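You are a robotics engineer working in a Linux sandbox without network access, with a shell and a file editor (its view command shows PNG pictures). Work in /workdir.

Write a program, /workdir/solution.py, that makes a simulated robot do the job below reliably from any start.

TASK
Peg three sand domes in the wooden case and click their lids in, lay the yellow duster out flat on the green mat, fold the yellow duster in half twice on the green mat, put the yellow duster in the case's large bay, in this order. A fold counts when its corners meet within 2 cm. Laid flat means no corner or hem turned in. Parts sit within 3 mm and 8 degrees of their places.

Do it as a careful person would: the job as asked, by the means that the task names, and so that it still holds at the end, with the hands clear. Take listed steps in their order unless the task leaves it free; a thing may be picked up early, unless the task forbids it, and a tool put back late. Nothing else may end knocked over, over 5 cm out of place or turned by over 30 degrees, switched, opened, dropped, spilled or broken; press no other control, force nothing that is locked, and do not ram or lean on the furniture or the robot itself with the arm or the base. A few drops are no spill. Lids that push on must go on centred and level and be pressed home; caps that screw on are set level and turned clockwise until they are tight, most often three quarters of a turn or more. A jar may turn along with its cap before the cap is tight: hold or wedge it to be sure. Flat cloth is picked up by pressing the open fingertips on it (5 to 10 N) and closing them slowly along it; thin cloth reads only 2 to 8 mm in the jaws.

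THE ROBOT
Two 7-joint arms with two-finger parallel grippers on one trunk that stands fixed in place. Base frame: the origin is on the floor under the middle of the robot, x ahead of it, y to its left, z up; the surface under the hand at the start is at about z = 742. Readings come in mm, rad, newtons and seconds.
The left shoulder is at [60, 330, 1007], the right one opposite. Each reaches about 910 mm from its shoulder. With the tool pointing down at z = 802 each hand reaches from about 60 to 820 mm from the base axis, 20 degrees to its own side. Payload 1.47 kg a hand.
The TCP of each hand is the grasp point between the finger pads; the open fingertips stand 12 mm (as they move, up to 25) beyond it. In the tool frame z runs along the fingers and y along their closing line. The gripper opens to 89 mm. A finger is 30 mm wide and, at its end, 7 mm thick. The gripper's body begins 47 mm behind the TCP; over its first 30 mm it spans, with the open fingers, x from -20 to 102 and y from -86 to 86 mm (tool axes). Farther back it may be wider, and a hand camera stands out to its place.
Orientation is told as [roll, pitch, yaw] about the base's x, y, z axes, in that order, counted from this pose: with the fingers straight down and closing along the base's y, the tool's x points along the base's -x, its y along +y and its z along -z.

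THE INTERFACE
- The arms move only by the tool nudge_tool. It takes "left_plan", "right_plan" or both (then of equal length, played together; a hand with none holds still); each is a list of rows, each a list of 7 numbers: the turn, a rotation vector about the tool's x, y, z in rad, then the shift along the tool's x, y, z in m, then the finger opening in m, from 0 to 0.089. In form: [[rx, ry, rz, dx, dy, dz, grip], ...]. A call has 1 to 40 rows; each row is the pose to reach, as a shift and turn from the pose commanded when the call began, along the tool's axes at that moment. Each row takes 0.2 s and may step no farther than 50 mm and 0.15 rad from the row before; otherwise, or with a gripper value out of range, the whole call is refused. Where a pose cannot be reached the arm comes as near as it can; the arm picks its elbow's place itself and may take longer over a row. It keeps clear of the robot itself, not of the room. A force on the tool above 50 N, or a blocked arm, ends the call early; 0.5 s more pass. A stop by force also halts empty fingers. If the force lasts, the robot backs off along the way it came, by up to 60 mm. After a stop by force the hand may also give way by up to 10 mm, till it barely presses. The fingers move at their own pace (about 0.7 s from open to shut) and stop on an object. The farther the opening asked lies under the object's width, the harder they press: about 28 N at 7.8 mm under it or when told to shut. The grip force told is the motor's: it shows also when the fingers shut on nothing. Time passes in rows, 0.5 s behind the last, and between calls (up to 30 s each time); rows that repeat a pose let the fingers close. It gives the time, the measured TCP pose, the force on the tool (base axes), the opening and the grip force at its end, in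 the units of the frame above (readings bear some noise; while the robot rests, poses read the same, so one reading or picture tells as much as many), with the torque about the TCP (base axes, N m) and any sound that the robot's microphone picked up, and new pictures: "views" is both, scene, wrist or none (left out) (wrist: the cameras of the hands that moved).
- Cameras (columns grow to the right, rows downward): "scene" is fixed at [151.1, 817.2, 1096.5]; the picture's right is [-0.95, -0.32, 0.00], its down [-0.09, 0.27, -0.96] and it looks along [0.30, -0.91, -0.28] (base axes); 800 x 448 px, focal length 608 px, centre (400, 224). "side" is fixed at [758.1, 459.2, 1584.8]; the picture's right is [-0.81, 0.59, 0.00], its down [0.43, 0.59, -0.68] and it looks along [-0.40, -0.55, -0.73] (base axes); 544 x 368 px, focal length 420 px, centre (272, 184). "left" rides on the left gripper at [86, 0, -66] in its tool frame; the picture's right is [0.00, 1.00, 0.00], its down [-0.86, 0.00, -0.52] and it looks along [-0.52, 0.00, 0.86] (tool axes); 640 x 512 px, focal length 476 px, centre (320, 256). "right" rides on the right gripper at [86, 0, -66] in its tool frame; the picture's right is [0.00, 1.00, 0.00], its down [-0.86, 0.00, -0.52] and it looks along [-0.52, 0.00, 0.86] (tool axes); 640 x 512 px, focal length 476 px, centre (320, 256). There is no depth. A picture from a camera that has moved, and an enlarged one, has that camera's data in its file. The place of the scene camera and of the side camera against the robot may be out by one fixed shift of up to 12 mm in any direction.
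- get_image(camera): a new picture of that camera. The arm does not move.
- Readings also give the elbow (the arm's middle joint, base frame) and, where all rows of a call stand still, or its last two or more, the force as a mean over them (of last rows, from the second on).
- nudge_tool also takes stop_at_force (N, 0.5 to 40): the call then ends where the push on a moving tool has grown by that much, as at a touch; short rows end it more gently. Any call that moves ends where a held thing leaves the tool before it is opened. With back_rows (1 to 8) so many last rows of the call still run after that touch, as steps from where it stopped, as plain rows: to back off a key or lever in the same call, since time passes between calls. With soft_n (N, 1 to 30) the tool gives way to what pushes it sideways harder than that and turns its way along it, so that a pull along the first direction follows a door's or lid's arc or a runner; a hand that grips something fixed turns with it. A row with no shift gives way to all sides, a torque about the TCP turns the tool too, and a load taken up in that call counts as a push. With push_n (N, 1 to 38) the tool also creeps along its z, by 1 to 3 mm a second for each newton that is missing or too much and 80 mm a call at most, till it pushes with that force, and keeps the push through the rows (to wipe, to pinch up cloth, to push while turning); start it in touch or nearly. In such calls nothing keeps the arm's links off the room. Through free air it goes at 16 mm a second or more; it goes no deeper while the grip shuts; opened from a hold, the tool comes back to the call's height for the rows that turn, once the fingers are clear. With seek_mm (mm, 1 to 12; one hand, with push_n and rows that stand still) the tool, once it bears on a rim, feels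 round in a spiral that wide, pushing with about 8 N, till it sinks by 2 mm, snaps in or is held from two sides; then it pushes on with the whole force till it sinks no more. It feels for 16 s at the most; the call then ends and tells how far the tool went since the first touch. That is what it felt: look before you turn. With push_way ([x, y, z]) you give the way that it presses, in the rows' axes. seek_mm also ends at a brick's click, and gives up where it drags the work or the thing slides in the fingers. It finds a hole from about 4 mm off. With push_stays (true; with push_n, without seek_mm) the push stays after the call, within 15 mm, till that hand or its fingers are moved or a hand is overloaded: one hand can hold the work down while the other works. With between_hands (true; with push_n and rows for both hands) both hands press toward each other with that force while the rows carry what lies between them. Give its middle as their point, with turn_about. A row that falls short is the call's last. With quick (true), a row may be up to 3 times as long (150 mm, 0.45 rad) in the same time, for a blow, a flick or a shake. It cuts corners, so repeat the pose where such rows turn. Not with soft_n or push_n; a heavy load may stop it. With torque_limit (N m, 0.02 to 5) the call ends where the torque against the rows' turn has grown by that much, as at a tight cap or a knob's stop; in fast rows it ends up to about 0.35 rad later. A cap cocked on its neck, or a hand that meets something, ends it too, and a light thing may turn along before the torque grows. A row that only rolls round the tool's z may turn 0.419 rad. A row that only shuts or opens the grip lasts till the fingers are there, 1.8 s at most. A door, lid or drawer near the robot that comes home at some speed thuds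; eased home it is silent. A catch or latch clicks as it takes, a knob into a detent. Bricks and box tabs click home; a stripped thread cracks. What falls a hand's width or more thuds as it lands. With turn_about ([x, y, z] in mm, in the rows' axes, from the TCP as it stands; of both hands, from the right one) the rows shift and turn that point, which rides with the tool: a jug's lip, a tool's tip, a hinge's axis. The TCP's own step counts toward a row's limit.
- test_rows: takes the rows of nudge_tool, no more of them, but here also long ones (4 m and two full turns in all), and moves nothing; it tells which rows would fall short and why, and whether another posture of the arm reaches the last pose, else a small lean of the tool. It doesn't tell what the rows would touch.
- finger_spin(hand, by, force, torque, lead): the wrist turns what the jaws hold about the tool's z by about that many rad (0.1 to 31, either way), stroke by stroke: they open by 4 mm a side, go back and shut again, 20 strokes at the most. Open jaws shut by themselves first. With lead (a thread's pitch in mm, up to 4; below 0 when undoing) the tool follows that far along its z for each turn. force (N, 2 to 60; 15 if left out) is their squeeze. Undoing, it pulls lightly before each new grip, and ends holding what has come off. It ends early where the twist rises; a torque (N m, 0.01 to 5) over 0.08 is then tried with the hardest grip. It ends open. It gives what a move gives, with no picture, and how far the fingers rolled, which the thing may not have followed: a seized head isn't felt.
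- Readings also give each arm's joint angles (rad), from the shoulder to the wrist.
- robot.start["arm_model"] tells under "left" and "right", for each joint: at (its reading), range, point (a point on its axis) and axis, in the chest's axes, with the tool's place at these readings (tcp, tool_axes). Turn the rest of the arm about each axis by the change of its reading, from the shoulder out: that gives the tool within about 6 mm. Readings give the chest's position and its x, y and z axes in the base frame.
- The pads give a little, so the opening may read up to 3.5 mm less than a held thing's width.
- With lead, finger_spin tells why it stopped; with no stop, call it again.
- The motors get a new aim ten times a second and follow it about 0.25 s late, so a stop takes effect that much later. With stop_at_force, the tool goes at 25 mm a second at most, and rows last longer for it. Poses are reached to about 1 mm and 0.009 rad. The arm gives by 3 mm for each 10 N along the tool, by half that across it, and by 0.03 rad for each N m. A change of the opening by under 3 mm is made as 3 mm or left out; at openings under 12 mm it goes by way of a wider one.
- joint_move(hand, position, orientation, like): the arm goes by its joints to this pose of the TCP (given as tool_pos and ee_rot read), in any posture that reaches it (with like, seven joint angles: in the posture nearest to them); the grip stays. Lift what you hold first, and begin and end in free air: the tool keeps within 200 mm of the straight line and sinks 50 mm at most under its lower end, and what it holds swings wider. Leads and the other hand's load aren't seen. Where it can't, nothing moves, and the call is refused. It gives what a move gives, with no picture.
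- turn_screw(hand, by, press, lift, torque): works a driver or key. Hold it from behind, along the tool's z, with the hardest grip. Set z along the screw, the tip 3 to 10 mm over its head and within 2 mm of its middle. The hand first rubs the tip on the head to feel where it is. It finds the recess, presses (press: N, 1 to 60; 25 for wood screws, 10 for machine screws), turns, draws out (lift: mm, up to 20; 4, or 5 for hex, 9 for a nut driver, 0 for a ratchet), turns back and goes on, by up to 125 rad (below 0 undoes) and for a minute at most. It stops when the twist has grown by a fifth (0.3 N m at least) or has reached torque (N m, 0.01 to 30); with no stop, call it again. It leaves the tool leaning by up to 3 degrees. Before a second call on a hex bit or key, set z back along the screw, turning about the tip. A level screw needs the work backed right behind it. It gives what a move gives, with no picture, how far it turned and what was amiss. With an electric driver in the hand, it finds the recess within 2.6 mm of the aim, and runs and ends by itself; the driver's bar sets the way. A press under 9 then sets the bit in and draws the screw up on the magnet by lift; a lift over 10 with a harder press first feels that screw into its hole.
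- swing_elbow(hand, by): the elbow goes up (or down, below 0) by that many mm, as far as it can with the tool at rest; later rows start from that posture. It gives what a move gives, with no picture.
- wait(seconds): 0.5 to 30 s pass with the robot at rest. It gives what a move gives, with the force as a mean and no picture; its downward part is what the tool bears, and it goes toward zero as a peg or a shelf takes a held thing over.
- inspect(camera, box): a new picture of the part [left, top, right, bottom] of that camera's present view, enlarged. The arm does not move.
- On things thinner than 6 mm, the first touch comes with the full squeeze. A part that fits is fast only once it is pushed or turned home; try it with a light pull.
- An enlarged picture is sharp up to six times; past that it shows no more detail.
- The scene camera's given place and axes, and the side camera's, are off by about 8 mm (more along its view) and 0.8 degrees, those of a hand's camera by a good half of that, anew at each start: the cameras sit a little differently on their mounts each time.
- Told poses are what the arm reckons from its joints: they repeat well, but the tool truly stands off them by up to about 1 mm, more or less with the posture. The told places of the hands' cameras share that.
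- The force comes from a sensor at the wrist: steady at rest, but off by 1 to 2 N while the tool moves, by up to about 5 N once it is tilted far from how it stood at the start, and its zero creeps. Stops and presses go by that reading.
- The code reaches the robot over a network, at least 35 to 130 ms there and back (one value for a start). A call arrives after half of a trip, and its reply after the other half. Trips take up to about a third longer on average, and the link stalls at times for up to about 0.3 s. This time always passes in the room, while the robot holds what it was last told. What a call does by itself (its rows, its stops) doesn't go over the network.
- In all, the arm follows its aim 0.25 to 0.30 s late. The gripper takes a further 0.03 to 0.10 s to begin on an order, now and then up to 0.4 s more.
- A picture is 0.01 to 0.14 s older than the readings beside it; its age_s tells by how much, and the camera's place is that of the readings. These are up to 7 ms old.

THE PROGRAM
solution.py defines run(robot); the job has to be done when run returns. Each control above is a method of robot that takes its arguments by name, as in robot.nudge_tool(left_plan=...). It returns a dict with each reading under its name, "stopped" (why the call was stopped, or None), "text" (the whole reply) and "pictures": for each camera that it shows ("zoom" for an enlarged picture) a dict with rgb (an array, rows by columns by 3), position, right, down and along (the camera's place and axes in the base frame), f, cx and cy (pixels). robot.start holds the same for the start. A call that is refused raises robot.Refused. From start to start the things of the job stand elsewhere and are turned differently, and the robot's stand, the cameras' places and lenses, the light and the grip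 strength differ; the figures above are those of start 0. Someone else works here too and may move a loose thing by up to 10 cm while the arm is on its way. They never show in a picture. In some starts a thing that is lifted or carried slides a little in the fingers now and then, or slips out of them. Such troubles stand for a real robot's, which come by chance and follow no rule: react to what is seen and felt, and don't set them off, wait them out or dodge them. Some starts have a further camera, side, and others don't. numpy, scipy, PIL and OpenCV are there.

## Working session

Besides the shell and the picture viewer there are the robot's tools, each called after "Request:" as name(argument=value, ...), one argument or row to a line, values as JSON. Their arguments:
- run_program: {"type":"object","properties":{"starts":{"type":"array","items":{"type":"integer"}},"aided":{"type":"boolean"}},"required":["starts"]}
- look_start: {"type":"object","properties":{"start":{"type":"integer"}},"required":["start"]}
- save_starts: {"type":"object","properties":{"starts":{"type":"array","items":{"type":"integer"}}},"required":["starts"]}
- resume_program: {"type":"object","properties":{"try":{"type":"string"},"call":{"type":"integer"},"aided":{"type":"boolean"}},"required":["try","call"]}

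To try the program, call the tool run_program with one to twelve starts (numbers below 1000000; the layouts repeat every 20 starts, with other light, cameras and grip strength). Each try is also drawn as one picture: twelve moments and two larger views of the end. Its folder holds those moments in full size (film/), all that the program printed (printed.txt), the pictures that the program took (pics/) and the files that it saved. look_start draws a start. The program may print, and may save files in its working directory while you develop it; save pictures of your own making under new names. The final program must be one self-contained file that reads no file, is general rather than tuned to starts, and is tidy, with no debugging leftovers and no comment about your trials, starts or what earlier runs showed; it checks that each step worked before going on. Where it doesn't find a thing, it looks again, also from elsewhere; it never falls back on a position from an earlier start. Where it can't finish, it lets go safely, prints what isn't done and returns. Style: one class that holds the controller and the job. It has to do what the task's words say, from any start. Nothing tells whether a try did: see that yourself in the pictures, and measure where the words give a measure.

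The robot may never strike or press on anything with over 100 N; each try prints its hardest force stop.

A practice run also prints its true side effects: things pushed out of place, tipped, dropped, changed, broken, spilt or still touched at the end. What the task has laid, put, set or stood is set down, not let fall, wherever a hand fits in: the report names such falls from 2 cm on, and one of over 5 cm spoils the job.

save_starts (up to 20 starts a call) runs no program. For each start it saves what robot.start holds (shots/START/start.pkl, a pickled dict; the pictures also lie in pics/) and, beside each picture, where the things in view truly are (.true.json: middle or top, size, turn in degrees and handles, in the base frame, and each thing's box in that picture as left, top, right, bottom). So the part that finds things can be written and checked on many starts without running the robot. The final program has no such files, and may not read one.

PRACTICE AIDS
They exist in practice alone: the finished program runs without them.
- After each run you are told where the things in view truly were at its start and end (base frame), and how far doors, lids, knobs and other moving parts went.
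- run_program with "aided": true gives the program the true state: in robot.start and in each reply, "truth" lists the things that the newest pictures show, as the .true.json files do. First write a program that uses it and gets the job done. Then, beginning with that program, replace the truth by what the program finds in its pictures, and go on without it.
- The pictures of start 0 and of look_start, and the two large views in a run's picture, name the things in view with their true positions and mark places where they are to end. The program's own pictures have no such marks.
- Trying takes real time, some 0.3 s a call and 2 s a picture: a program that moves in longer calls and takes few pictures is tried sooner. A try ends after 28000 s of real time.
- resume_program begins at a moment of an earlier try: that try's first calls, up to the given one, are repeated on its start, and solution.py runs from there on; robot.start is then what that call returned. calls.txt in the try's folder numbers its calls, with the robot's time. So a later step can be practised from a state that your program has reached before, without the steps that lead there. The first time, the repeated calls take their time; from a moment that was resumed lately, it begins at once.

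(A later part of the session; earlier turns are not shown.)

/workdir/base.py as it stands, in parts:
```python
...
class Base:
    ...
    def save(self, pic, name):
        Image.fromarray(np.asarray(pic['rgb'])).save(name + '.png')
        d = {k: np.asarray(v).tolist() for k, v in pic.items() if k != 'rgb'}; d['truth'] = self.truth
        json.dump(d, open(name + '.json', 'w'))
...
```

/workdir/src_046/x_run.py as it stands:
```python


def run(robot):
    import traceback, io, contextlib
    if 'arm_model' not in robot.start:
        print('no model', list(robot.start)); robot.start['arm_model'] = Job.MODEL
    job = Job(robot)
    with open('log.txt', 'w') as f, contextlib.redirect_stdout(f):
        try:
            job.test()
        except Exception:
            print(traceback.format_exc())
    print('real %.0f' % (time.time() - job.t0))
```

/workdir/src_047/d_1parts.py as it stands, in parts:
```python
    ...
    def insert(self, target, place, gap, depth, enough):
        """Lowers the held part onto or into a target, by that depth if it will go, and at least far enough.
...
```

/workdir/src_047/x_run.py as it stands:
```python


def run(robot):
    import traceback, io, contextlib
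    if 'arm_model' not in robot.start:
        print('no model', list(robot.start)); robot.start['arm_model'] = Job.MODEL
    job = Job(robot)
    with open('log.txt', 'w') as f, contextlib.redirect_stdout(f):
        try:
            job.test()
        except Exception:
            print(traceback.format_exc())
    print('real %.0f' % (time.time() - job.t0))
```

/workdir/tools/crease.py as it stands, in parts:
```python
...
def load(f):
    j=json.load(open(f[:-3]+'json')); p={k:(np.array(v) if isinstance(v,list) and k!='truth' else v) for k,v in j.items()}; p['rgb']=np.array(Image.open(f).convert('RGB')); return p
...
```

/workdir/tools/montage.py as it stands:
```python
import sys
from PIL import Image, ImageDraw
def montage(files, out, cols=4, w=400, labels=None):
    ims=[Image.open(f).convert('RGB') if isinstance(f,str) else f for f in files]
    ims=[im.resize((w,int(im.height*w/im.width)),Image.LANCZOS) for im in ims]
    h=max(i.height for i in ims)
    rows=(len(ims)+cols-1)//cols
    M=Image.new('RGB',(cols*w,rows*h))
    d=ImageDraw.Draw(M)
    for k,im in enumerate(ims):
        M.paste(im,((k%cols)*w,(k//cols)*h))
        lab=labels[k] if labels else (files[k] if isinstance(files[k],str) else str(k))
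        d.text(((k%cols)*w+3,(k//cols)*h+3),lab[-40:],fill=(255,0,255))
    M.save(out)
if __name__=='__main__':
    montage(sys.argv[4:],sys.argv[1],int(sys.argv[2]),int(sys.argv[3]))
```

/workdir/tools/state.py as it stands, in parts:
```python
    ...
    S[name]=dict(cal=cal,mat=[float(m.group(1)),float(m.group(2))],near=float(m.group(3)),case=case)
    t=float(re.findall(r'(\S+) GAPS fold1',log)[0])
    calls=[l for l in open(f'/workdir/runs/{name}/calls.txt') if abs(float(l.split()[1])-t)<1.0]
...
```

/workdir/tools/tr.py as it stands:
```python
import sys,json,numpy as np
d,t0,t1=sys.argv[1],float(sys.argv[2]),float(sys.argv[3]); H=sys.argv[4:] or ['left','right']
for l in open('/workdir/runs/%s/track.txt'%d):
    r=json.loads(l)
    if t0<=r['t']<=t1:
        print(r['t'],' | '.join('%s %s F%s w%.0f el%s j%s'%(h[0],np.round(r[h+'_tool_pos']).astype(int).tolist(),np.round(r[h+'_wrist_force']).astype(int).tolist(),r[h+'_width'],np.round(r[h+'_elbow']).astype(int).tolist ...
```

```bash
cd /workdir; for d in runs/04[5-7]*; do h=$(grep -o "hardest[^\"]*" $d/track.txt | tail -1); [ -n "$h" ] && echo $d $h; done | cut -c1-200; ls runs/047_start120 | tr '\n' ' ' | cut -c1-900; grep -n "ROUND\|DO " runs/047_start120/log.txt | cut -c1-130 | tail -42
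```

```text
runs/045_start80 hardest at 50 N
runs/045_start82 hardest at 50 N
runs/045_start83 hardest at 50 N
runs/045_start86 hardest at 50 N
runs/045_start91 hardest at 50 N
runs/045_start93 hardest at 50 N
runs/045_start97 hardest at 50 N
runs/046_start107 hardest at 50 N
runs/047_start123 hardest at 50 N
runs/047_start131 hardest at 50 N
calls.txt film film.png log.txt p01_A_left.json p01_A_left.png p02_A_right.json p02_A_right.png p03_B_left.json p03_B_left.png p04_B_right.json p04_B_right.png p05_C_left.json p05_C_left.png p06_C_right.json p06_C_right.png p07_C_left.json p07_C_left.png p08_C_right.json p08_C_right.png p09_over_left.json p09_over_left.png p10_top_right.json p10_top_right.png p11_top_right.json p11_top_right.png p12_top_right.json p12_top_right.png p13_top_right.json p13_top_right.png p14_top_right.json p14_top_right.png p15_top_right.json p15_top_right.png p16_top_right.json p16_top_right.png p17_top_right.json p17_top_right.png p18_top_right.json p18_top_right.png p19_top_right.json p19_top_right.png p20_top_right.json p20_top_right.png p21_top_right.json p21_top_right.png p22_top_right.json p22_top_right.png p23_top_right.json p23_top_right.png p24_top_right.json p24_top_right.png p25_top_right.json p
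43: 120.2 ROUND after inf area 52395 None
45: 120.2 DO hem+1
64: 164.8 ROUND after 14 area 100077 ('sides', [338.0, 316.0, 315.0, 305.0], 'wavy', 12, 'blunt', [8.0, 16.0, 12.0, 3.0], 'skew', 
66: 164.8 DO hem-1
79: 196.1 ROUND after 26 area 102302 ('sides', [337.0, 316.0, 329.0, 305.0], 'wavy', 22, 'blunt', [3.0, 7.0, 28.0, 2.0], 'skew', 1
82: 205.5 DO 1
85: 208.2 ROUND after 25 area 103989 ('sides', [336.0, 314.0, 335.0, 312.0], 'wavy', 19, 'blunt', [3.0, 5.0, 27.0, 1.0], 'skew', 7
94: 234.9 DO stroke
97: 237.7 ROUND after 20 area 100501 ('sides', [338.0, 300.0, 320.0, 314.0], 'wavy', 15, 'blunt', [7.0, 3.0, 22.0, 1.0], 'skew', 2
106: 264.7 DO again
109: 267.5 ROUND after 19 area 100323 ('sides', [336.0, 300.0, 322.0, 313.0], 'wavy', 15, 'blunt', [6.0, 2.0, 21.0, 1.0], 'skew', 
112: 277.6 DO -1
115: 280.5 ROUND after 20 area 101575 ('sides', [338.0, 307.0, 319.0, 314.0], 'wavy', 15, 'blunt', [4.0, 2.0, 22.0, 1.0], 'skew', 
117: 280.5 DO hem-1 over
128: 315.9 ROUND after 54 area 86865 ('sides', [299.0, 283.0, 318.0, 285.0], 'wavy', 18, 'blunt', [6.0, 1.0, 26.0, 2.0], 'skew', 1
138: 341.1 DO stroke
141: 344.7 ROUND after 48 area 89046 ('sides', [301.0, 306.0, 281.0, 308.0], 'wavy', 7, 'blunt', [8.0, 6.0, 2.0, 6.0], 'skew', 20)
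150: 368.6 DO again
153: 372.9 ROUND after 16 area 98069 ('sides', [332.0, 306.0, 318.0, 303.0], 'wavy', 7, 'blunt', [5.0, 5.0, 8.0, 9.0], 'skew', 26)
161: 396.5 DO again
164: 400.1 ROUND after 20 area 97333 ('sides', [332.0, 291.0, 328.0, 302.0], 'wavy', 7, 'blunt', [0.0, 6.0, 8.0, 7.0], 'skew', 8)
167: 409.5 DO 1
170: 412.9 ROUND after 40 area 93822 ('sides', [340.0, 321.0, 259.0, 312.0], 'wavy', 18, 'blunt', [1.0, 6.0, 4.0, 2.0], 'skew', 55
172: 412.9 DO hem-1
182: 442.6 ROUND after inf area 26222 None
185: 442.6 DO one
194: 460.9 ROUND after 305 area 25485 ('sides', [102.0, 203.0, 165.0, 213.0], 'wavy', 19, 'blunt', [1.0, 4.0, 18.0, 25.0], 'skew',
196: 460.9 DO one
205: 478.9 ROUND after 306 area 24571 ('sides', [152.0, 225.0, 116.0, 188.0], 'wavy', 26, 'blunt', [41.0, 33.0, 19.0, 13.0], 'skew
208: 478.9 DO one
217: 498.7 ROUND after 248 area 22452 ('sides', [81.0, 288.0, 127.0, 300.0], 'wavy', 24, 'blunt', [14.0, 13.0, 10.0, 50.0], 'skew'
225: 498.7 DO one
235: 524.2 ROUND after inf area 38506 None
236: 524.2 DO ends
247: 551.0 ROUND after 231 area 32238 ('sides', [224.0, 130.0, 295.0, 181.0], 'wavy', 38, 'blunt', [19.0, 7.0, 15.0, 33.0], 'skew'
252: 551.0 DO one
261: 569.7 ROUND after inf area 28663 None
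266: 569.7 DO one
276: 597.5 ROUND after inf area 42095 None
277: 597.5 DO ends
287: 629.8 ROUND after 304 area 27721 ('sides', [193.0, 199.0, 115.0, 177.0], 'wavy', 15, 'blunt', [6.0, 17.0, 8.0, 18.0], 'skew',
290: 629.8 DO one
```

```bash
cd /workdir; sed -n 169,216p runs/047_start120/log.txt | cut -c1-190 | grep -v "PIC\|TROUBLE stopped"; ls runs/047_start120/*top_right.png | tail -12 | tr '\n' ' '; python3 tools/montage.py tmp/a.png 4 400 $(ls runs/047_start120/*top_right.png | tail -12)
```

```text
 412.9   TRUE corners [[311, -450, 748], [330, -141, 755], [611, -163, 743], [642, -464, 754]] open 0.9 top 773.0 dist [309, 282, 302, 331, 415, 449]
 412.9 ROUND after 40 area 93822 ('sides', [340.0, 321.0, 259.0, 312.0], 'wavy', 18, 'blunt', [1.0, 6.0, 4.0, 2.0], 'skew', 55)
 412.9 hem [ 312. -452.] [ 644. -464.] 1.56 1.0 0.4
 412.9 DO hem-1
 412.9 plan cost 2.67 gap 3
 421.4 press l [343.6, -433.0, 771.2] o[-4.75, -0.02, -0.6] F[-0.5, 1.6, 5.6] w39.6 ff0.6 | r [621.7, -443.2, 768.2] o[-2.34, 0.0, 0.0] F[-1.0, 0.5, 7.2] w40.3 ff0.6
 423.3 worked l [354.7, -435.2, 771.9] o[-4.75, -0.03, -0.6] F[-2.9, 1.5, 6.3] w11.5 ff0.5 | r [611.8, -434.8, 769.2] o[-2.34, 0.01, -0.0] F[1.5, -0.6, 5.7] w11.2 ff0.1
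 424.9 shut l [361.3, -434.7, 771.8] o[-4.75, -0.02, -0.6] F[0.3, 0.0, 3.2] w2.9 ff23.2 | r [606.3, -429.7, 769.0] o[-2.34, 0.01, 0.0] F[0.8, -0.1, 3.5] w2.5 ff25.3
 426.0 lifted l [360.9, -433.2, 791.1] o[-4.75, -0.02, -0.6] F[0.0, 0.4, -0.8] w2.9 ff22.7 | r [606.1, -430.1, 792.9] o[-2.34, 0.01, 0.0] F[0.4, 0.1, 0.2] w2.5 ff25.5
 428.5 STOPPED stopped in row 8 (right hand): the held thing left the tool; the commanded pose is now the measured one []
 442.6   TRUE corners [[498, -253, 759], [363, -171, 743], [589, -157, 743], [564, -271, 768]] open 0.26 top 792.0 dist [158, 226, 119, 69, 133, 225]
 442.6 ROUND after inf area 26222 None
 442.6 hem [ 589. -159.] [ 357. -177.] -0.6 0.5 0.0
 442.6 hem [ 357. -177.] [ 529. -336.] -0.76 0.0 0.1
 442.6 DO one
 448.4 press r [544.5, -276.7, 773.1] o[-3.86, 0.0, -0.0] F[-0.5, 0.9, 6.7] w40.3 ff0.5
 451.3 worked r [545.5, -277.5, 774.0] o[-3.86, 0.01, 0.0] F[0.5, -0.3, 6.9] w11.9 ff1.7
 452.8 shut r [544.2, -277.2, 775.0] o[-3.86, -0.0, 0.0] F[1.5, 0.1, 3.0] w2.2 ff23.3
 454.0 lifted r [543.2, -277.5, 799.0] o[-3.86, -0.0, 0.0] F[0.7, 0.1, -0.1] w2.2 ff22.7
 456.8 STOPPED stopped in row 11 (right hand): the held thing left the tool; the commanded pose is now the measured one []
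 460.9   TRUE corners [[627, -231, 758], [368, -205, 766], [570, -154, 743], [487, -207, 761]] open 0.25 top 812.0 dist [260, 209, 100, 142, 96, 119]
 460.9 ROUND after 305 area 25485 ('sides', [102.0, 203.0, 165.0, 213.0], 'wavy', 19, 'blunt', [1.0, 4.0, 18.0, 25.0], 'skew', 63)
 460.9 hem [ 366. -208.] [ 619. -266.] -0.91 0.1 0.5
 460.9 DO one
 466.8 press r [391.8, -215.4, 767.7] o[-3.45, 0.01, 0.0] F[-0.3, -0.7, 7.3] w40.0 ff0.6
 469.6 worked r [392.3, -214.8, 768.7] o[-3.45, 0.0, 0.01] F[0.9, 0.6, 4.9] w14.0 ff6.9
 471.5 shut r [390.0, -215.8, 769.2] o[-3.45, 0.0, 0.0] F[0.2, 0.3, 0.5] w10.4 ff27.2
 472.6 lifted r [390.0, -215.5, 794.6] o[-3.45, 0.0, 0.0] F[0.4, 0.1, 0.2] w10.4 ff27.2
 474.8 STOPPED stopped in row 8 (right hand): the held thing left the tool; the commanded pose is now the measured one []
 478.9   TRUE corners [[562, -145, 749], [373, -206, 743], [548, -169, 743], [439, -187, 778]] open 0.23 top 801.0 dist [198, 178, 115, 133, 28, 77]
 478.9 ROUND after 306 area 24571 ('sides', [152.0, 225.0, 116.0, 188.0], 'wavy', 26, 'blunt', [41.0, 33.0, 19.0, 13.0], 'skew', 43)
 478.9 hem [ 348. -225.] [ 587. -189.] -1.13 0.3 0.3
 478.9 hem [ 565. -146.] [ 348. -225.] -1.37 0.1 0.3
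 478.9 DO one
 485.7 press r [494.4, -151.9, 772.5] o[-2.12, 0.0, 0.0] F[0.0, -0.1, 7.1] w40.0 ff0.4
 488.5 worked r [494.7, -150.8, 773.2] o[-2.12, 0.0, 0.0] F[-0.3, 1.7, 7.3] w13.0 ff1.8
 490.1 shut r [493.6, -151.5, 773.5] o[-2.12, 0.0, -0.0] F[0.6, 0.6, 3.4] w2.9 ff24.7
 491.1 lifted r [492.9, -152.1, 798.2] o[-2.12, 0.0, -0.0] F[1.0, 0.4, 0.1] w2.9 ff24.7
 494.6 STOPPED stopped in row 14 (right hand): the held thing left the tool; the commanded pose is now the measured one []
 498.7   TRUE corners [[387, -318, 756], [469, -231, 743], [628, -196, 743], [565, -151, 755]] open 0.22 top 802.0 dist [120, 162, 78, 244, 270, 125]
runs/047_start120/p21_top_right.png runs/047_start120/p22_top_right.png runs/047_start120/p23_top_right.png runs/047_start120/p24_top_right.png runs/047_start120/p25_top_right.png runs/047_start120/p26_top_right.png runs/047_start120/p27_top_right.png runs/047_start120/p28_top_right.png runs/047_start120/p29_top_right.png runs/047_start120/p30_top_right.png runs/047_start120/p31_top_right.png runs/047_start120/p32_top_right.png 
```

View /workdir/tmp/a.png

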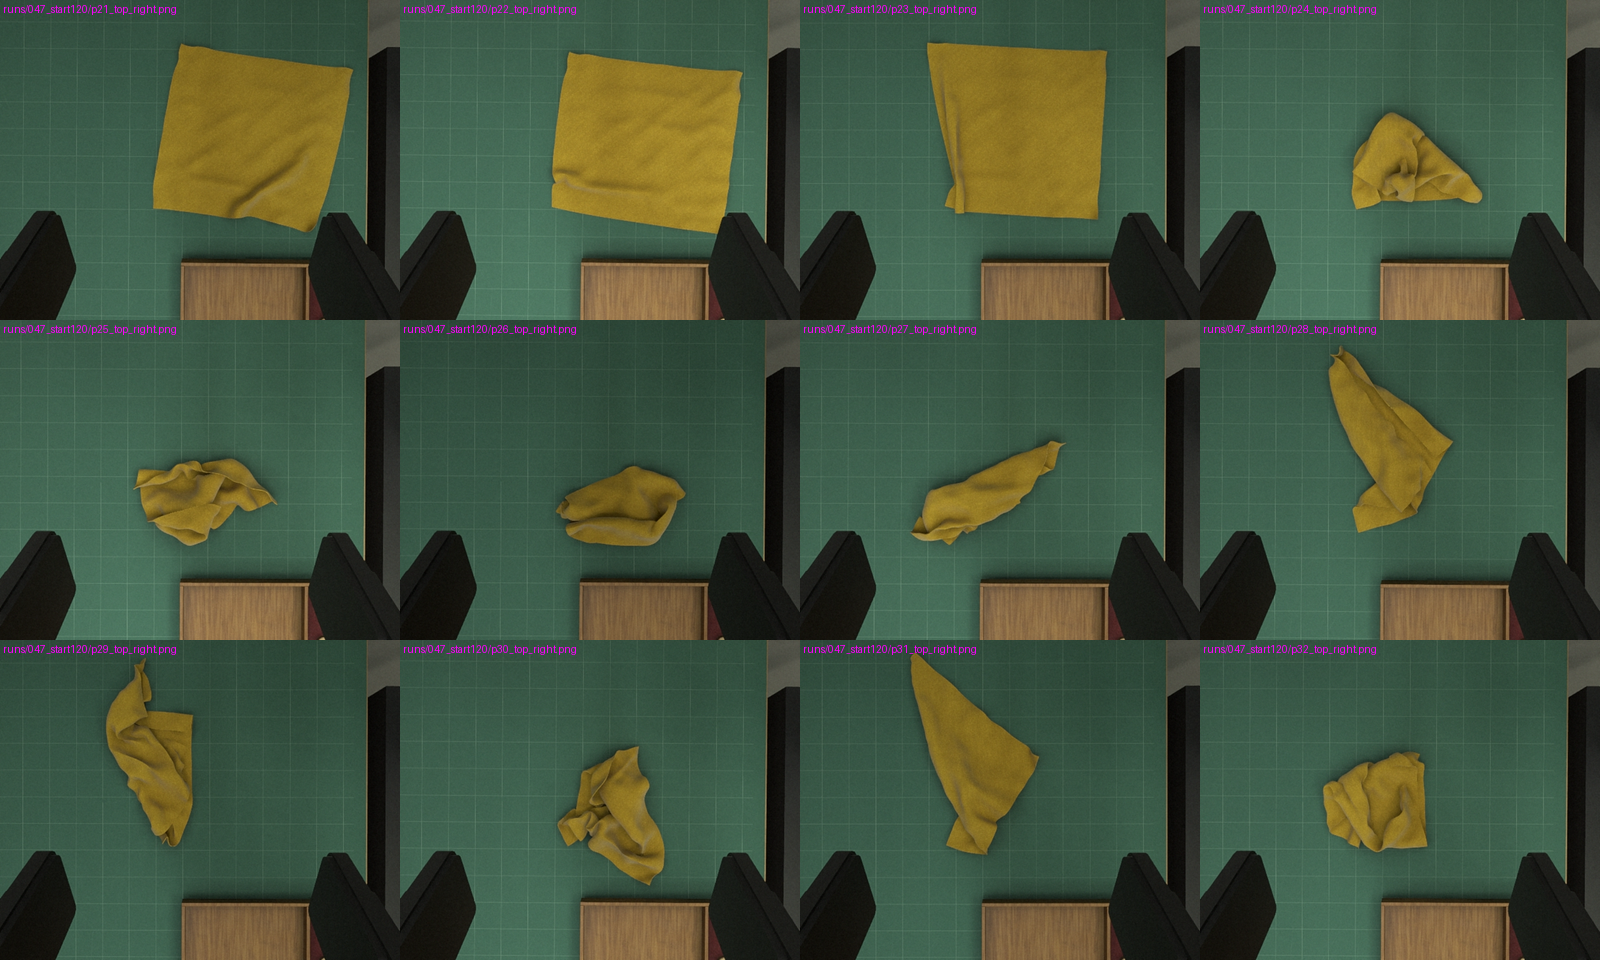

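```bash
cd /workdir; awk '$1>=296 && $1<=345' runs/047_start135/log.txt | cut -c1-200 | head -30; python3 tools/tr.py 047_start135 296 326 | cut -c1-250; grep -h " corner [lr]" runs/04[5-9]*/log.txt runs/05*/log.txt | awk '{print ($NF=="None")}' | sort | uniq -c; cat tools/f1b.py | head -30; cat tools/build.sh tools/ed.py
```

```text
 296.7 PIC p21_corner_right
 296.7 corners [432. -22.] 309 {'left': array([445.60453024, -55.26080036]), 'right': array([759.56482149, -81.09388548])}
 296.7   TRUE look [[486, -87, 32], [697, -82, 34], [762, -84, 1], [451, -53, 1]]
 296.7 RELAY
 296.7 TROUBLE! the lower corners do not lie out
 306.7 DONE False
 306.7 MODE {'parts': 12, 'film': False, 'rounds': 45, 'over': 2, 'attempts': 1, 'cant': 0.09, 'hang': 25, 'limit': 640}
 310.3 PIC p22_top_right
 310.3   TRUE corners [[481, -84, 744], [706, -78, 745], [762, -84, 743], [451, -53, 743]] open 0.5 top 775.0 dist [225, 56, 312, 43, 281, 256]
 310.3 ROUND after 164 area 52272 ('sides', [316.0, 164.0, 314.0, 170.0], 'wavy', 12, 'blunt', [5.0, 13.0, 1.0, 2.0], 'skew', 6)
 310.3 hem [760. -86.] [450. -55.] 1.85 0.9 1.0
 310.3 DO hem+1
 310.3 plan cost 1.36 gap 7
 315.6 elbow right 8 [16. 33.]
 318.1 TROUBLE a move was refused: it found no way there; nothing moved
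 319.1 short left 43.8 0.0 ['left hand out of reach, approached as far as the arm can: row 2 (row 2: the arm would meet the other']
 319.1 TROUBLE again a hand fell short of its aim
 320.7 short left 60.3 0.0 ['left hand out of reach, approached as far as the arm can: row 1 (row 1: the arm would meet the other']
 320.7 TROUBLE again a hand fell short of its aim
 321.5 short left 56.4 0.0 ['left hand out of reach, approached as far as the arm can: row 1 (row 1: the arm would meet the other']
 321.5 TROUBLE again a hand fell short of its aim
 322.3 short left 60.2 0.0 ['left hand out of reach, approached as far as the arm can: row 1 (row 1: the arm would meet the other']
 322.3 TROUBLE again a hand fell short of its aim
 329.1 PIC p23_top_right
 329.1   TRUE corners [[481, -84, 744], [706, -78, 745], [762, -84, 743], [451, -53, 743]] open 0.5 top 775.0 dist [225, 56, 312, 43, 281, 256]
 329.1 ROUND after 165 area 52237 ('sides', [316.0, 164.0, 313.0, 170.0], 'wavy', 12, 'blunt', [5.0, 14.0, 2.0, 2.0], 'skew', 5)
 329.1 hem [759. -87.] [451. -55.] 0.36 0.9 1.0
 329.1 hem [ 429. -217.] [ 747. -234.] 0.19 1.0 0.5
 329.1 hem [ 429. -217.] [759. -87.] -1.42 1.0 0.9
 329.1 hem [ 747. -234.] [451. -55.] -1.44 0.5 1.0
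296.7 l [481, -95, 818] F[0, 0, 0] w2 el[242, 245, 1227] j[0.3, 0.6, 0.5, 1.8, -0.3, 0.7, 2.5] | r [694, -100, 817] F[0, 0, 0] w2 el[318, -258, 1136] j[0.3, 0.9, 0.1, 1.1, 0.0, 1.2, -1.3] []
299.1 l [481, -94, 790] F[0, 0, 0] w2 el[250, 238, 1217] j[0.3, 0.6, 0.5, 1.8, -0.3, 0.6, 2.6] | r [694, -99, 790] F[0, 0, 0] w2 el[323, -257, 1126] j[0.3, 1.0, 0.1, 1.1, 0.0, 1.2, -1.3] []
301.1 l [481, -94, 790] F[0, 0, 0] w30 el[250, 238, 1217] j[0.3, 0.6, 0.5, 1.8, -0.3, 0.6, 2.6] | r [694, -100, 788] F[0, 1, 0] w30 el[323, -257, 1125] j[0.2, 1.0, 0.1, 1.1, 0.0, 1.2, -1.3] []
302.7 l [481, -95, 850] F[0, 0, 0] w30 el[231, 252, 1237] j[0.3, 0.5, 0.6, 1.8, -0.3, 0.7, 2.5] | r [694, -100, 789] F[0, 1, 0] w30 el[323, -257, 1125] j[0.2, 1.0, 0.1, 1.1, 0.0, 1.2, -1.3] []
304.1 l [481, -95, 850] F[0, 0, 0] w30 el[232, 252, 1237] j[0.3, 0.5, 0.6, 1.8, -0.3, 0.7, 2.5] | r [694, -100, 849] F[0, 0, 0] w30 el[315, -259, 1142] j[0.2, 0.9, 0.1, 1.0, 0.0, 1.3, -1.3] []
306.7 l [478, 490, 1042] F[0, 0, 0] w88 el[79, 334, 1304] j[-0.5, -0.1, 0.1, 2.0, 0.0, 1.3, -0.0] | r [694, -99, 848] F[0, 0, 0] w30 el[316, -259, 1142] j[0.2, 0.9, 0.1, 1.0, 0.0, 1.3, -1.3] []
310.3 l [480, 488, 1040] F[0, 0, 0] w88 el[80, 335, 1304] j[-0.5, -0.1, 0.1, 2.0, 0.0, 1.3, -0.0] | r [510, -110, 1198] F[1, 0, -1] w89 el[154, -229, 1271] j[1.0, 0.3, -0.4, 1.1, -0.4, 1.9, 2.1] []
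315.6 l [474, -72, 810] F[0, 0, 0] w40 el[253, 246, 1217] j[0.3, 0.6, 0.6, 1.8, -0.4, 0.9, -0.6] | r [729, -99, 812] F[0, 0, 0] w40 el[326, -257, 1119] j[0.2, 1.0, 0.1, 1.0, -0.0, 1.1, -1.2] []
317.0 l [475, -72, 810] F[0, 0, 0] w40 el[254, 246, 1217] j[0.3, 0.6, 0.6, 1.8, -0.4, 0.9, -0.6] | r [729, -100, 811] F[0, 0, 0] w40 el[317, -226, 1115] j[0.4, 1.0, -0.2, 1.0, 0.3, 1.2, -1.3] []
318.1 l [475, -72, 810] F[0, 0, 0] w40 el[253, 246, 1217] j[0.3, 0.6, 0.6, 1.8, -0.4, 0.9, -0.6] | r [728, -99, 812] F[0, 0, 0] w40 el[312, -206, 1106] j[0.6, 1.1, -0.5, 0.9, 0.6, 1.2, -1.4] []
319.1 l [475, -72, 826] F[0, 0, 0] w40 el[248, 249, 1223] j[0.3, 0.6, 0.6, 1.7, -0.4, 0.9, -0.6] | r [728, -99, 812] F[0, 0, 0] w40 el[312, -206, 1106] j[0.5, 1.1, -0.5, 0.9, 0.6, 1.2, -1.4] ['left hand out of reach, approached as far as the arm can:
320.7 l [475, -71, 825] F[0, 0, 0] w40 el[248, 249, 1223] j[0.3, 0.6, 0.6, 1.7, -0.4, 0.9, -0.6] | r [728, -99, 812] F[0, 0, 0] w40 el[312, -206, 1106] j[0.5, 1.1, -0.5, 0.9, 0.6, 1.2, -1.4] ['left hand out of reach, approached as far as the arm can:
321.5 l [475, -72, 829] F[0, 0, 0] w40 el[247, 250, 1224] j[0.3, 0.6, 0.6, 1.7, -0.4, 0.9, -0.6] | r [728, -99, 812] F[0, 0, 0] w40 el[312, -206, 1106] j[0.5, 1.1, -0.5, 0.9, 0.6, 1.2, -1.4] ['left hand out of reach, approached as far as the arm can:
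322.3 l [475, -72, 829] F[0, 0, 0] w40 el[247, 249, 1224] j[0.3, 0.6, 0.6, 1.7, -0.4, 0.9, -0.6] | r [728, -99, 812] F[0, 0, 0] w40 el[312, -206, 1106] j[0.5, 1.1, -0.5, 0.9, 0.6, 1.2, -1.4] ['left hand out of reach, approached as far as the arm can:
323.3 l [475, -71, 848] F[0, 0, 0] w30 el[240, 253, 1231] j[0.2, 0.6, 0.6, 1.7, -0.4, 1.0, -0.7] | r [729, -99, 833] F[0, 0, 0] w30 el[311, -209, 1112] j[0.5, 1.1, -0.5, 0.9, 0.6, 1.2, -1.4] []
     94 0
      3 1
import sys,re,glob,numpy as np
for f in sorted(glob.glob('/workdir/runs/%s*/log.txt'%sys.argv[1])):
    for l in open(f):
        if 'ROUND after' in l: fl=l.split()[3]
        m=re.search(r'corners \[.*\] (\d+) \{.*array\(\[(.*)\]\).*array\(\[(.*)\]\)',l)
        if m: a,b=(np.array(eval(m[i])) for i in (2,3)); low=round(np.linalg.norm(a-b)-int(m[1]))
        m=re.search(r'FOLDED fold1 .* over (.*)',l)
        if m: F=m[1].replace('.0','')
        m=re.search(r'GAPS (released|fold1) (\[\[.*\]\]) near',l)
        if m:
            c=np.array(eval(m[2])); c=c[np.argsort(c[:,0])]
            d=[]
            for p in (c[:2],c[2:]):
                p=p[np.argsort(p[:,2])]; d.append((p[1]-p[0])[:2].tolist()+p[:,2].tolist())
            if m[1]=='released': R=d
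            else: print(f[-10:-8],'flaw',fl,'low',low,'rel',R,'->',d,F)
#!/bin/bash
# build.sh experiment-file
cd /workdir/src; cat a_head.py a_solid.py b_job.py b_motion.py c_vision.py c_fit.py $(ls d_*.py 2>/dev/null) $(ls e_*.py) z_debug.py y_state.py $1 x_run.py > ../solution.py; python3 -c "import ast;ast.parse(open('/workdir/solution.py').read())"
grep -oE "^    def \w+" ../solution.py | sort | uniq -d | sed 's/^/DUPLICATE/'
import re
def sub(f,a,b):
    f='/workdir/src/'+f; s=open(f).read(); assert s.count(a)==1,(f,a,s.count(a)); open(f,'w').write(s.replace(a,b))
def meth(f,name,new):
    f='/workdir/src/'+f; s=open(f).read()
    m=re.search(r'(    @staticmethod\n)?    def '+name+r'\(.*?(?=\n    def |\n    @static|\n    # ---|\Z)',s,re.S); assert m,name
    open(f,'w').write(s[:m.start()]+new.strip('\n')+'\n'+s[m.end():] if new else s[:m.start()]+s[m.end()+1:])
```

```bash
cd /workdir; for d in runs/04[67]*; do grep -A1 "FOLDED fold1" $d/log.txt | grep -v "^--" | paste - - | sed 's/\.0//g; s/FOLDED fold1//; s/GAPS fold1//' | awk -v d=${d#runs/} '{print d, $0}' | sed 's/\[ *[0-9]*\. *[0-9]*\.\]//; s/max.*//' | cut -c1-220; done
```

```text
046_start100  308.9   over [[9, 11], [-0, -1]] wavy 3 blunt [3, 1, 1, 4] skew 3 rucks 0	 308.9  [[163, -18, 10], [169, -18, 1], [-163, 22, 1], [-170, 14, 6]] near [11, 11, 12, 12] 
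046_start100  719.2   over [[4, -1], [2, 0]] wavy 2 blunt [2, 3, 1, 1] skew 2 rucks 0	 719.2  [[-156, 5, 1], [152, -2, 1], [156, -3, 11], [-152, -1, 4]] near [8, 10, 10, 8] 
046_start104  238.4   over [[7, 7], [2, -1]] wavy 3 blunt [3, 2, 2, 0] skew 2 rucks 0	 238.4  [[168, -3, 1], [168, -2, 3], [-170, -1, 3], [-167, 5, 1]] near [2, 2, 7, 7] 
046_start106  288.4   over [[2, -1], [1, -10]] wavy 10 blunt [0, 8, 4, 5] skew 7 rucks 193	 288.4  [[164, 4, 1], [158, 4, 5], [-158, 5, 1], [-162, -13, 1]] near [7, 7, 18, 18] 
046_start106  315.1   over [[5, 3], [-4, -6]] wavy 6 blunt [5, 2, 1, 2] skew 25 rucks 0	 315.1  [[166, 14, 1], [160, 16, 4], [-164, -9, 1], [-161, -22, 1]] near [7, 7, 13, 13] 
046_start107  281.9   over [[6, 8], [1, -1]] wavy 10 blunt [11, 2, 6, 1] skew 2 rucks 82	 281.9  [[-170, 11, 6], [-164, 13, 1], [169, -15, 1], [164, -10, 2]] near [8, 8, 7, 7] 
046_start107  310.1   over [[4, 4], [-3, -9]] wavy 7 blunt [4, 1, 4, 2] skew 29 rucks 58	 310.1  [[-163, -8, 7], [-166, 2, 2], [168, -2, 1], [162, 8, 1]] near [12, 12, 12, 12] 
046_start107  338.7   over [[-0, 6], [-1, -8]] wavy 4 blunt [6, 0, 0, 5] skew 24 rucks 0	 338.7  [[-167, -16, 5], [-164, -4, 1], [170, 4, 1], [161, 16, 1]] near [13, 13, 15, 15] 
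046_start108  425.1   over [[-20, 10], [-13, 6]] wavy 13 blunt [4, 2, 9, 4] skew 29 rucks 192	 425.1  [[-166, 13, 3], [-167, 13, 1], [165, -15, 1], [168, -11, 2]] near [2, 2, 5, 5] 
046_start108  453.1   over [[1, 1], [-4, -5]] wavy 7 blunt [6, 2, 3, 0] skew 31 rucks 0	 453.1  [[-165, -10, 3], [-163, -2, 1], [164, 0, 1], [163, 12, 1]] near [8, 8, 12, 12] 
046_start110  333.1   over [[6, 11], [1, 0]] wavy 4 blunt [2, 2, 4, 2] skew 2 rucks 0	 333.1  [[170, -10, 1], [166, -7, 4], [-170, 5, 4], [-165, 11, 4]] near [6, 6, 8, 8] 
046_start110  737   over [[6, 0], [2, -3]] wavy 4 blunt [1, 3, 2, 3] skew 3 rucks 0	 737  [[151, 14, 1], [-159, -8, 1], [-148, -7, 4], [155, 2, 5]] near [13, 11, 11, 13] 
046_start111  309.3   over [[3, 9], [-2, 0]] wavy 3 blunt [2, 2, 2, 2] skew 1 rucks 0	 309.3  [[171, 0, 4], [164, 4, 1], [-170, -3, 1], [-165, -2, 3]] near [9, 9, 5, 5] 
046_start116  236   over [[8, 6], [1, -1]] wavy 3 blunt [2, 2, 2, 5] skew 0 rucks 0	 236  [[169, -4, 1], [161, -4, 3], [-164, 6, 3], [-167, 3, 2]] near [8, 8, 4, 4] 
046_start116  714.5   over [[7, 17], [5, -20]] wavy 7 blunt [3, 1, 6, 8] skew 9 rucks 0	 714.5  [[-158, -12, 1], [-174, 7, 5], [158, 1, 5], [173, 4, 2]] near [25, 25, 16, 16] 
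046_start119  511.1   over [[8, 14], [10, -5]] wavy 8 blunt [9, 2, 1, 0] skew 5 rucks 0	 511.1  [[172, 6, 4], [164, 0, 1], [-174, -15, 1], [-162, 10, 9]] near [10, 10, 29, 29] 
047_start122  355.5   over [[7, 8], [-2, 2]] wavy 7 blunt [7, 5, 7, 1] skew 7 rucks 190	 355.5  [[-167, 2, 4], [-166, 10, 1], [171, -2, 1], [163, -10, 11]] near [9, 9, 15, 15] 
047_start122  370.5   over [[8, 8], [-0, 1]] wavy 6 blunt [7, 5, 9, 1] skew 9 rucks 22	 370.5  [[-166, -2, 4], [-166, 6, 1], [172, -6, 1], [161, 2, 11]] near [9, 9, 17, 17] 
047_start122  386.1   over [[8, 8], [-0, 0]] wavy 6 blunt [4, 7, 9, 1] skew 6 rucks 0	 386.1  [[-165, 5, 5], [-165, 5, 1], [171, -9, 1], [160, -2, 11]] near [4, 4, 16, 16] 
047_start125  274.4   over [[10, 6], [2, 0]] wavy 3 blunt [1, 2, 2, 5] skew 2 rucks 0	 274.4  [[168, 4, 1], [166, 4, 3], [-168, -3, 2], [-166, -6, 1]] near [2, 2, 3, 3] 
047_start126  229.6   over [[6, 7], [-0, -3]] wavy 9 blunt [10, 4, 2, 2] skew 5 rucks 175	 229.6  [[173, -9, 1], [152, -15, 4], [-163, 8, 3], [-163, 17, 1]] near [22, 22, 9, 9] 
047_start126  245.4   over [[-1, 7], [-0, -2]] wavy 3 blunt [1, 3, 4, 3] skew 7 rucks 59	 245.4  [[172, -23, 1], [150, -27, 4], [-160, 25, 6], [-162, 26, 1]] near [23, 23, 5, 5] 
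047_start126  262   over [[1, 7], [1, -3]] wavy 3 blunt [1, 2, 3, 3] skew 5 rucks 0	 262  [[170, -25, 1], [157, -24, 3], [-162, 24, 6], [-164, 24, 1]] near [13, 13, 5, 5] 
047_start127  216.1   over [[7, 6], [2, -9]] wavy 5 blunt [1, 2, 4, 4] skew 0 rucks 94	 216.1  [[-158, 2, 5], [-159, -6, 1], [176, 12, 1], [140, -8, 4]] near [8, 8, 41, 41] 
047_start127  231.7   over [[9, 5], [1, 0]] wavy 10 blunt [1, 7, 4, 11] skew 11 rucks 0	 231.7  [[-162, -10, 5], [-162, -17, 1], [172, 15, 1], [152, 13, 3]] near [8, 8, 19, 19] 
047_start129  291.7   over [[5, 27], [4, -5]] wavy 23 blunt [26, 1, 0, 8] skew 2 rucks 359	 291.7  [[134, -8, 11], [-165, -12, 1], [-136, 18, 1], [167, 2, 1]] near [36, 41, 41, 36] 
047_start129  308.7   over [[4, 27], [3, -2]] wavy 22 blunt [25, 0, 1, 6] skew 0 rucks 0	 308.7  [[138, 0, 13], [-168, -15, 1], [-139, 14, 1], [168, 0, 1]] near [32, 41, 41, 32] 
047_start133  259.2   over [[10, 5], [1, -2]] wavy 3 blunt [2, 4, 2, 1] skew 5 rucks 0	 259.2  [[-167, -1, 1], [-166, 3, 4], [167, -3, 10], [166, 1, 1]] near [5, 5, 10, 10] 
047_start134  506.2   over [[9, 1], [1, -4]] wavy 5 blunt [1, 4, 7, 4] skew 3 rucks 64	 506.2  [[-164, -4, 4], [-160, -4, 5], [164, 2, 4], [162, 7, 2]] near [4, 4, 6, 6] 
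047_start134  522.2   over [[7, 5], [2, -3]] wavy 6 blunt [1, 5, 6, 1] skew 2 rucks 0	 522.2  [[-167, -4, 4], [-163, -4, 5], [168, 2, 4], [161, 6, 3]] near [4, 4, 8, 8] 
```

```bash
cd /workdir; f=""; for s in 047_start122 047_start126 047_start127 047_start129 046_start106 046_start107 046_start108 047_start134; do f="$f $(ls runs/$s/*_fold1_right.png | head -1)"; done; python3 - $f <<'E'
import sys,json,numpy as np
from PIL import Image,ImageDraw
sys.path.insert(0,'/workdir')
out=Image.new('RGB',(1600,1000))
for i,f in enumerate(sys.argv[1:]):
    d=json.load(open(f[:-3]+'json')); c=np.array([t for t in d['truth'] if t['name']=='yellow duster'][0]['own_corners'])
    v=c-d['position']; uv=np.stack([d['cx']+d['f']*(v@d['right'])/(v@d['along']),d['cy']+d['f']*(v@d['down'])/(v@d['along'])],1)
    m=uv.mean(0); im=Image.open(f).crop((m[0]-165,m[1]-160,m[0]+165,m[1]+40)).resize((533,323),Image.LANCZOS)
    a=np.asarray(im).astype(float); im=Image.fromarray(np.clip((a-40)*1.7,0,255).astype('uint8'))
    ImageDraw.Draw(im).text((3,3),f[5:17],fill='white'); out.paste(im,(533*(i%3),330*(i//3)))
out.save('tmp/a.png')
E
for s in 047_start122 047_start126 047_start127 047_start129; do grep -m1 -A8 "TRUE look" runs/$s/log.txt | grep -v "stance\|GAPS\|PIC" | cut -c1-210; done
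```

```text
 341.8   TRUE look [[457, -136, 31], [412, -93, 2], [749, -102, 1], [708, -156, 31]]
 344.6 end l [463.1, -104.9, 792.7] o[-1.59, -0.0, -0.2] F[-0.4, 0.2, 0.0] w2.4 ff21.4 | r [699.0, -116.3, 790.9] o[-1.59, 0.0, 0.05] F[-0.3, -0.1, 0.2] w2.0 ff20.4
 344.6   TRUE end [[461, -98, 6], [412, -93, 2], [750, -102, 1], [716, -124, 7]]
 346.1   TRUE landed [[461, -96, 3], [417, -88, 2], [747, -101, 1], [707, -122, 9]]
 350.5 spread l [440.1, -106.5, 769.6] o[-1.59, 0.02, -0.2] F[1.4, 0.0, 3.8] w48.4 ff0.9 | r [723.3, -115.8, 766.8] o[-1.59, -0.02, 0.05] F[-2.7, -0.1, 5.2] w44.8 ff1.2
 351.7   TRUE released [[411, -97, 4], [412, -89, 1], [749, -101, 1], [741, -109, 11]]
 216.2   TRUE look [[703, -269, 1], [659, -297, 34], [411, -280, 31], [369, -242, 1]]
 218.9 end l [418.1, -255.8, 792.7] o[-1.63, -0.02, -0.25] F[0.4, 0.0, 0.4] w2.3 ff22.8 | r [647.3, -280.1, 792.0] o[-1.63, 0.01, 0.15] F[0.1, -0.6, 0.3] w2.1 ff18.0
 218.9   TRUE end [[703, -269, 1], [659, -284, 7], [416, -251, 5], [369, -242, 1]]
 220.5   TRUE landed [[703, -269, 1], [654, -282, 3], [419, -253, 2], [371, -242, 1]]
 224.6 spread l [393.8, -256.8, 769.2] o[-1.63, 0.0, -0.26] F[1.2, -0.3, 3.0] w48.9 ff0.1 | r [672.4, -280.5, 768.1] o[-1.63, -0.01, 0.15] F[-2.2, -0.5, 4.4] w48.4 ff1.2
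 225.8   TRUE released [[703, -267, 1], [682, -273, 4], [367, -250, 3], [367, -241, 1]]
 201.4   TRUE look [[434, -176, 32], [373, -149, 1], [706, -158, 1], [660, -183, 32]]
 204.1 end l [428.8, -160.4, 792.6] o[-1.59, -0.0, -0.2] F[-0.3, 0.1, 0.3] w2.3 ff28.0 | r [651.4, -172.2, 791.6] o[-1.59, 0.0, 0.15] F[0.1, -0.3, 0.1] w2.3 ff24.8
 204.1   TRUE end [[426, -153, 6], [373, -148, 1], [707, -158, 1], [656, -161, 9]]
 205.8   TRUE landed [[428, -153, 2], [377, -149, 1], [706, -152, 1], [653, -161, 3]]
 211.2 spread l [405.0, -161.9, 768.8] o[-1.58, 0.02, -0.21] F[0.4, 0.5, 3.7] w48.8 ff0.3 | r [675.2, -171.4, 768.4] o[-1.59, -0.02, 0.15] F[-2.0, -0.6, 4.3] w48.3 ff0.5
 212.5   TRUE released [[376, -153, 5], [375, -160, 1], [710, -143, 1], [674, -162, 4]]
 276.7   TRUE look [[686, -130, 45], [441, -137, 33], [387, -95, 1], [667, -129, 1]]
 279.5 end l [436.3, -108.1, 792.2] o[-1.62, -0.01, -0.15] F[0.2, 0.2, -0.2] w2.4 ff25.2 | r [653.1, -125.7, 791.9] o[-1.62, 0.01, 0.1] F[0.3, -0.1, 0.1] w2.4 ff22.8
 279.5   TRUE end [[667, -110, 23], [422, -104, 7], [385, -90, 1], [667, -129, 1]]
 281.9   TRUE landed [[652, -108, 6], [428, -101, 3], [385, -90, 1], [667, -128, 1]]
 285.9 spread l [415.6, -106.5, 767.5] o[-1.63, 0.02, -0.15] F[3.6, 0.4, 3.8] w48.5 ff0.9 | r [676.8, -124.2, 768.7] o[-1.62, -0.02, 0.1] F[-3.8, -0.1, 4.5] w48.5 ff0.1
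 287.2   TRUE released [[702, -93, 11], [403, -96, 1], [432, -67, 1], [735, -82, 1]]
```

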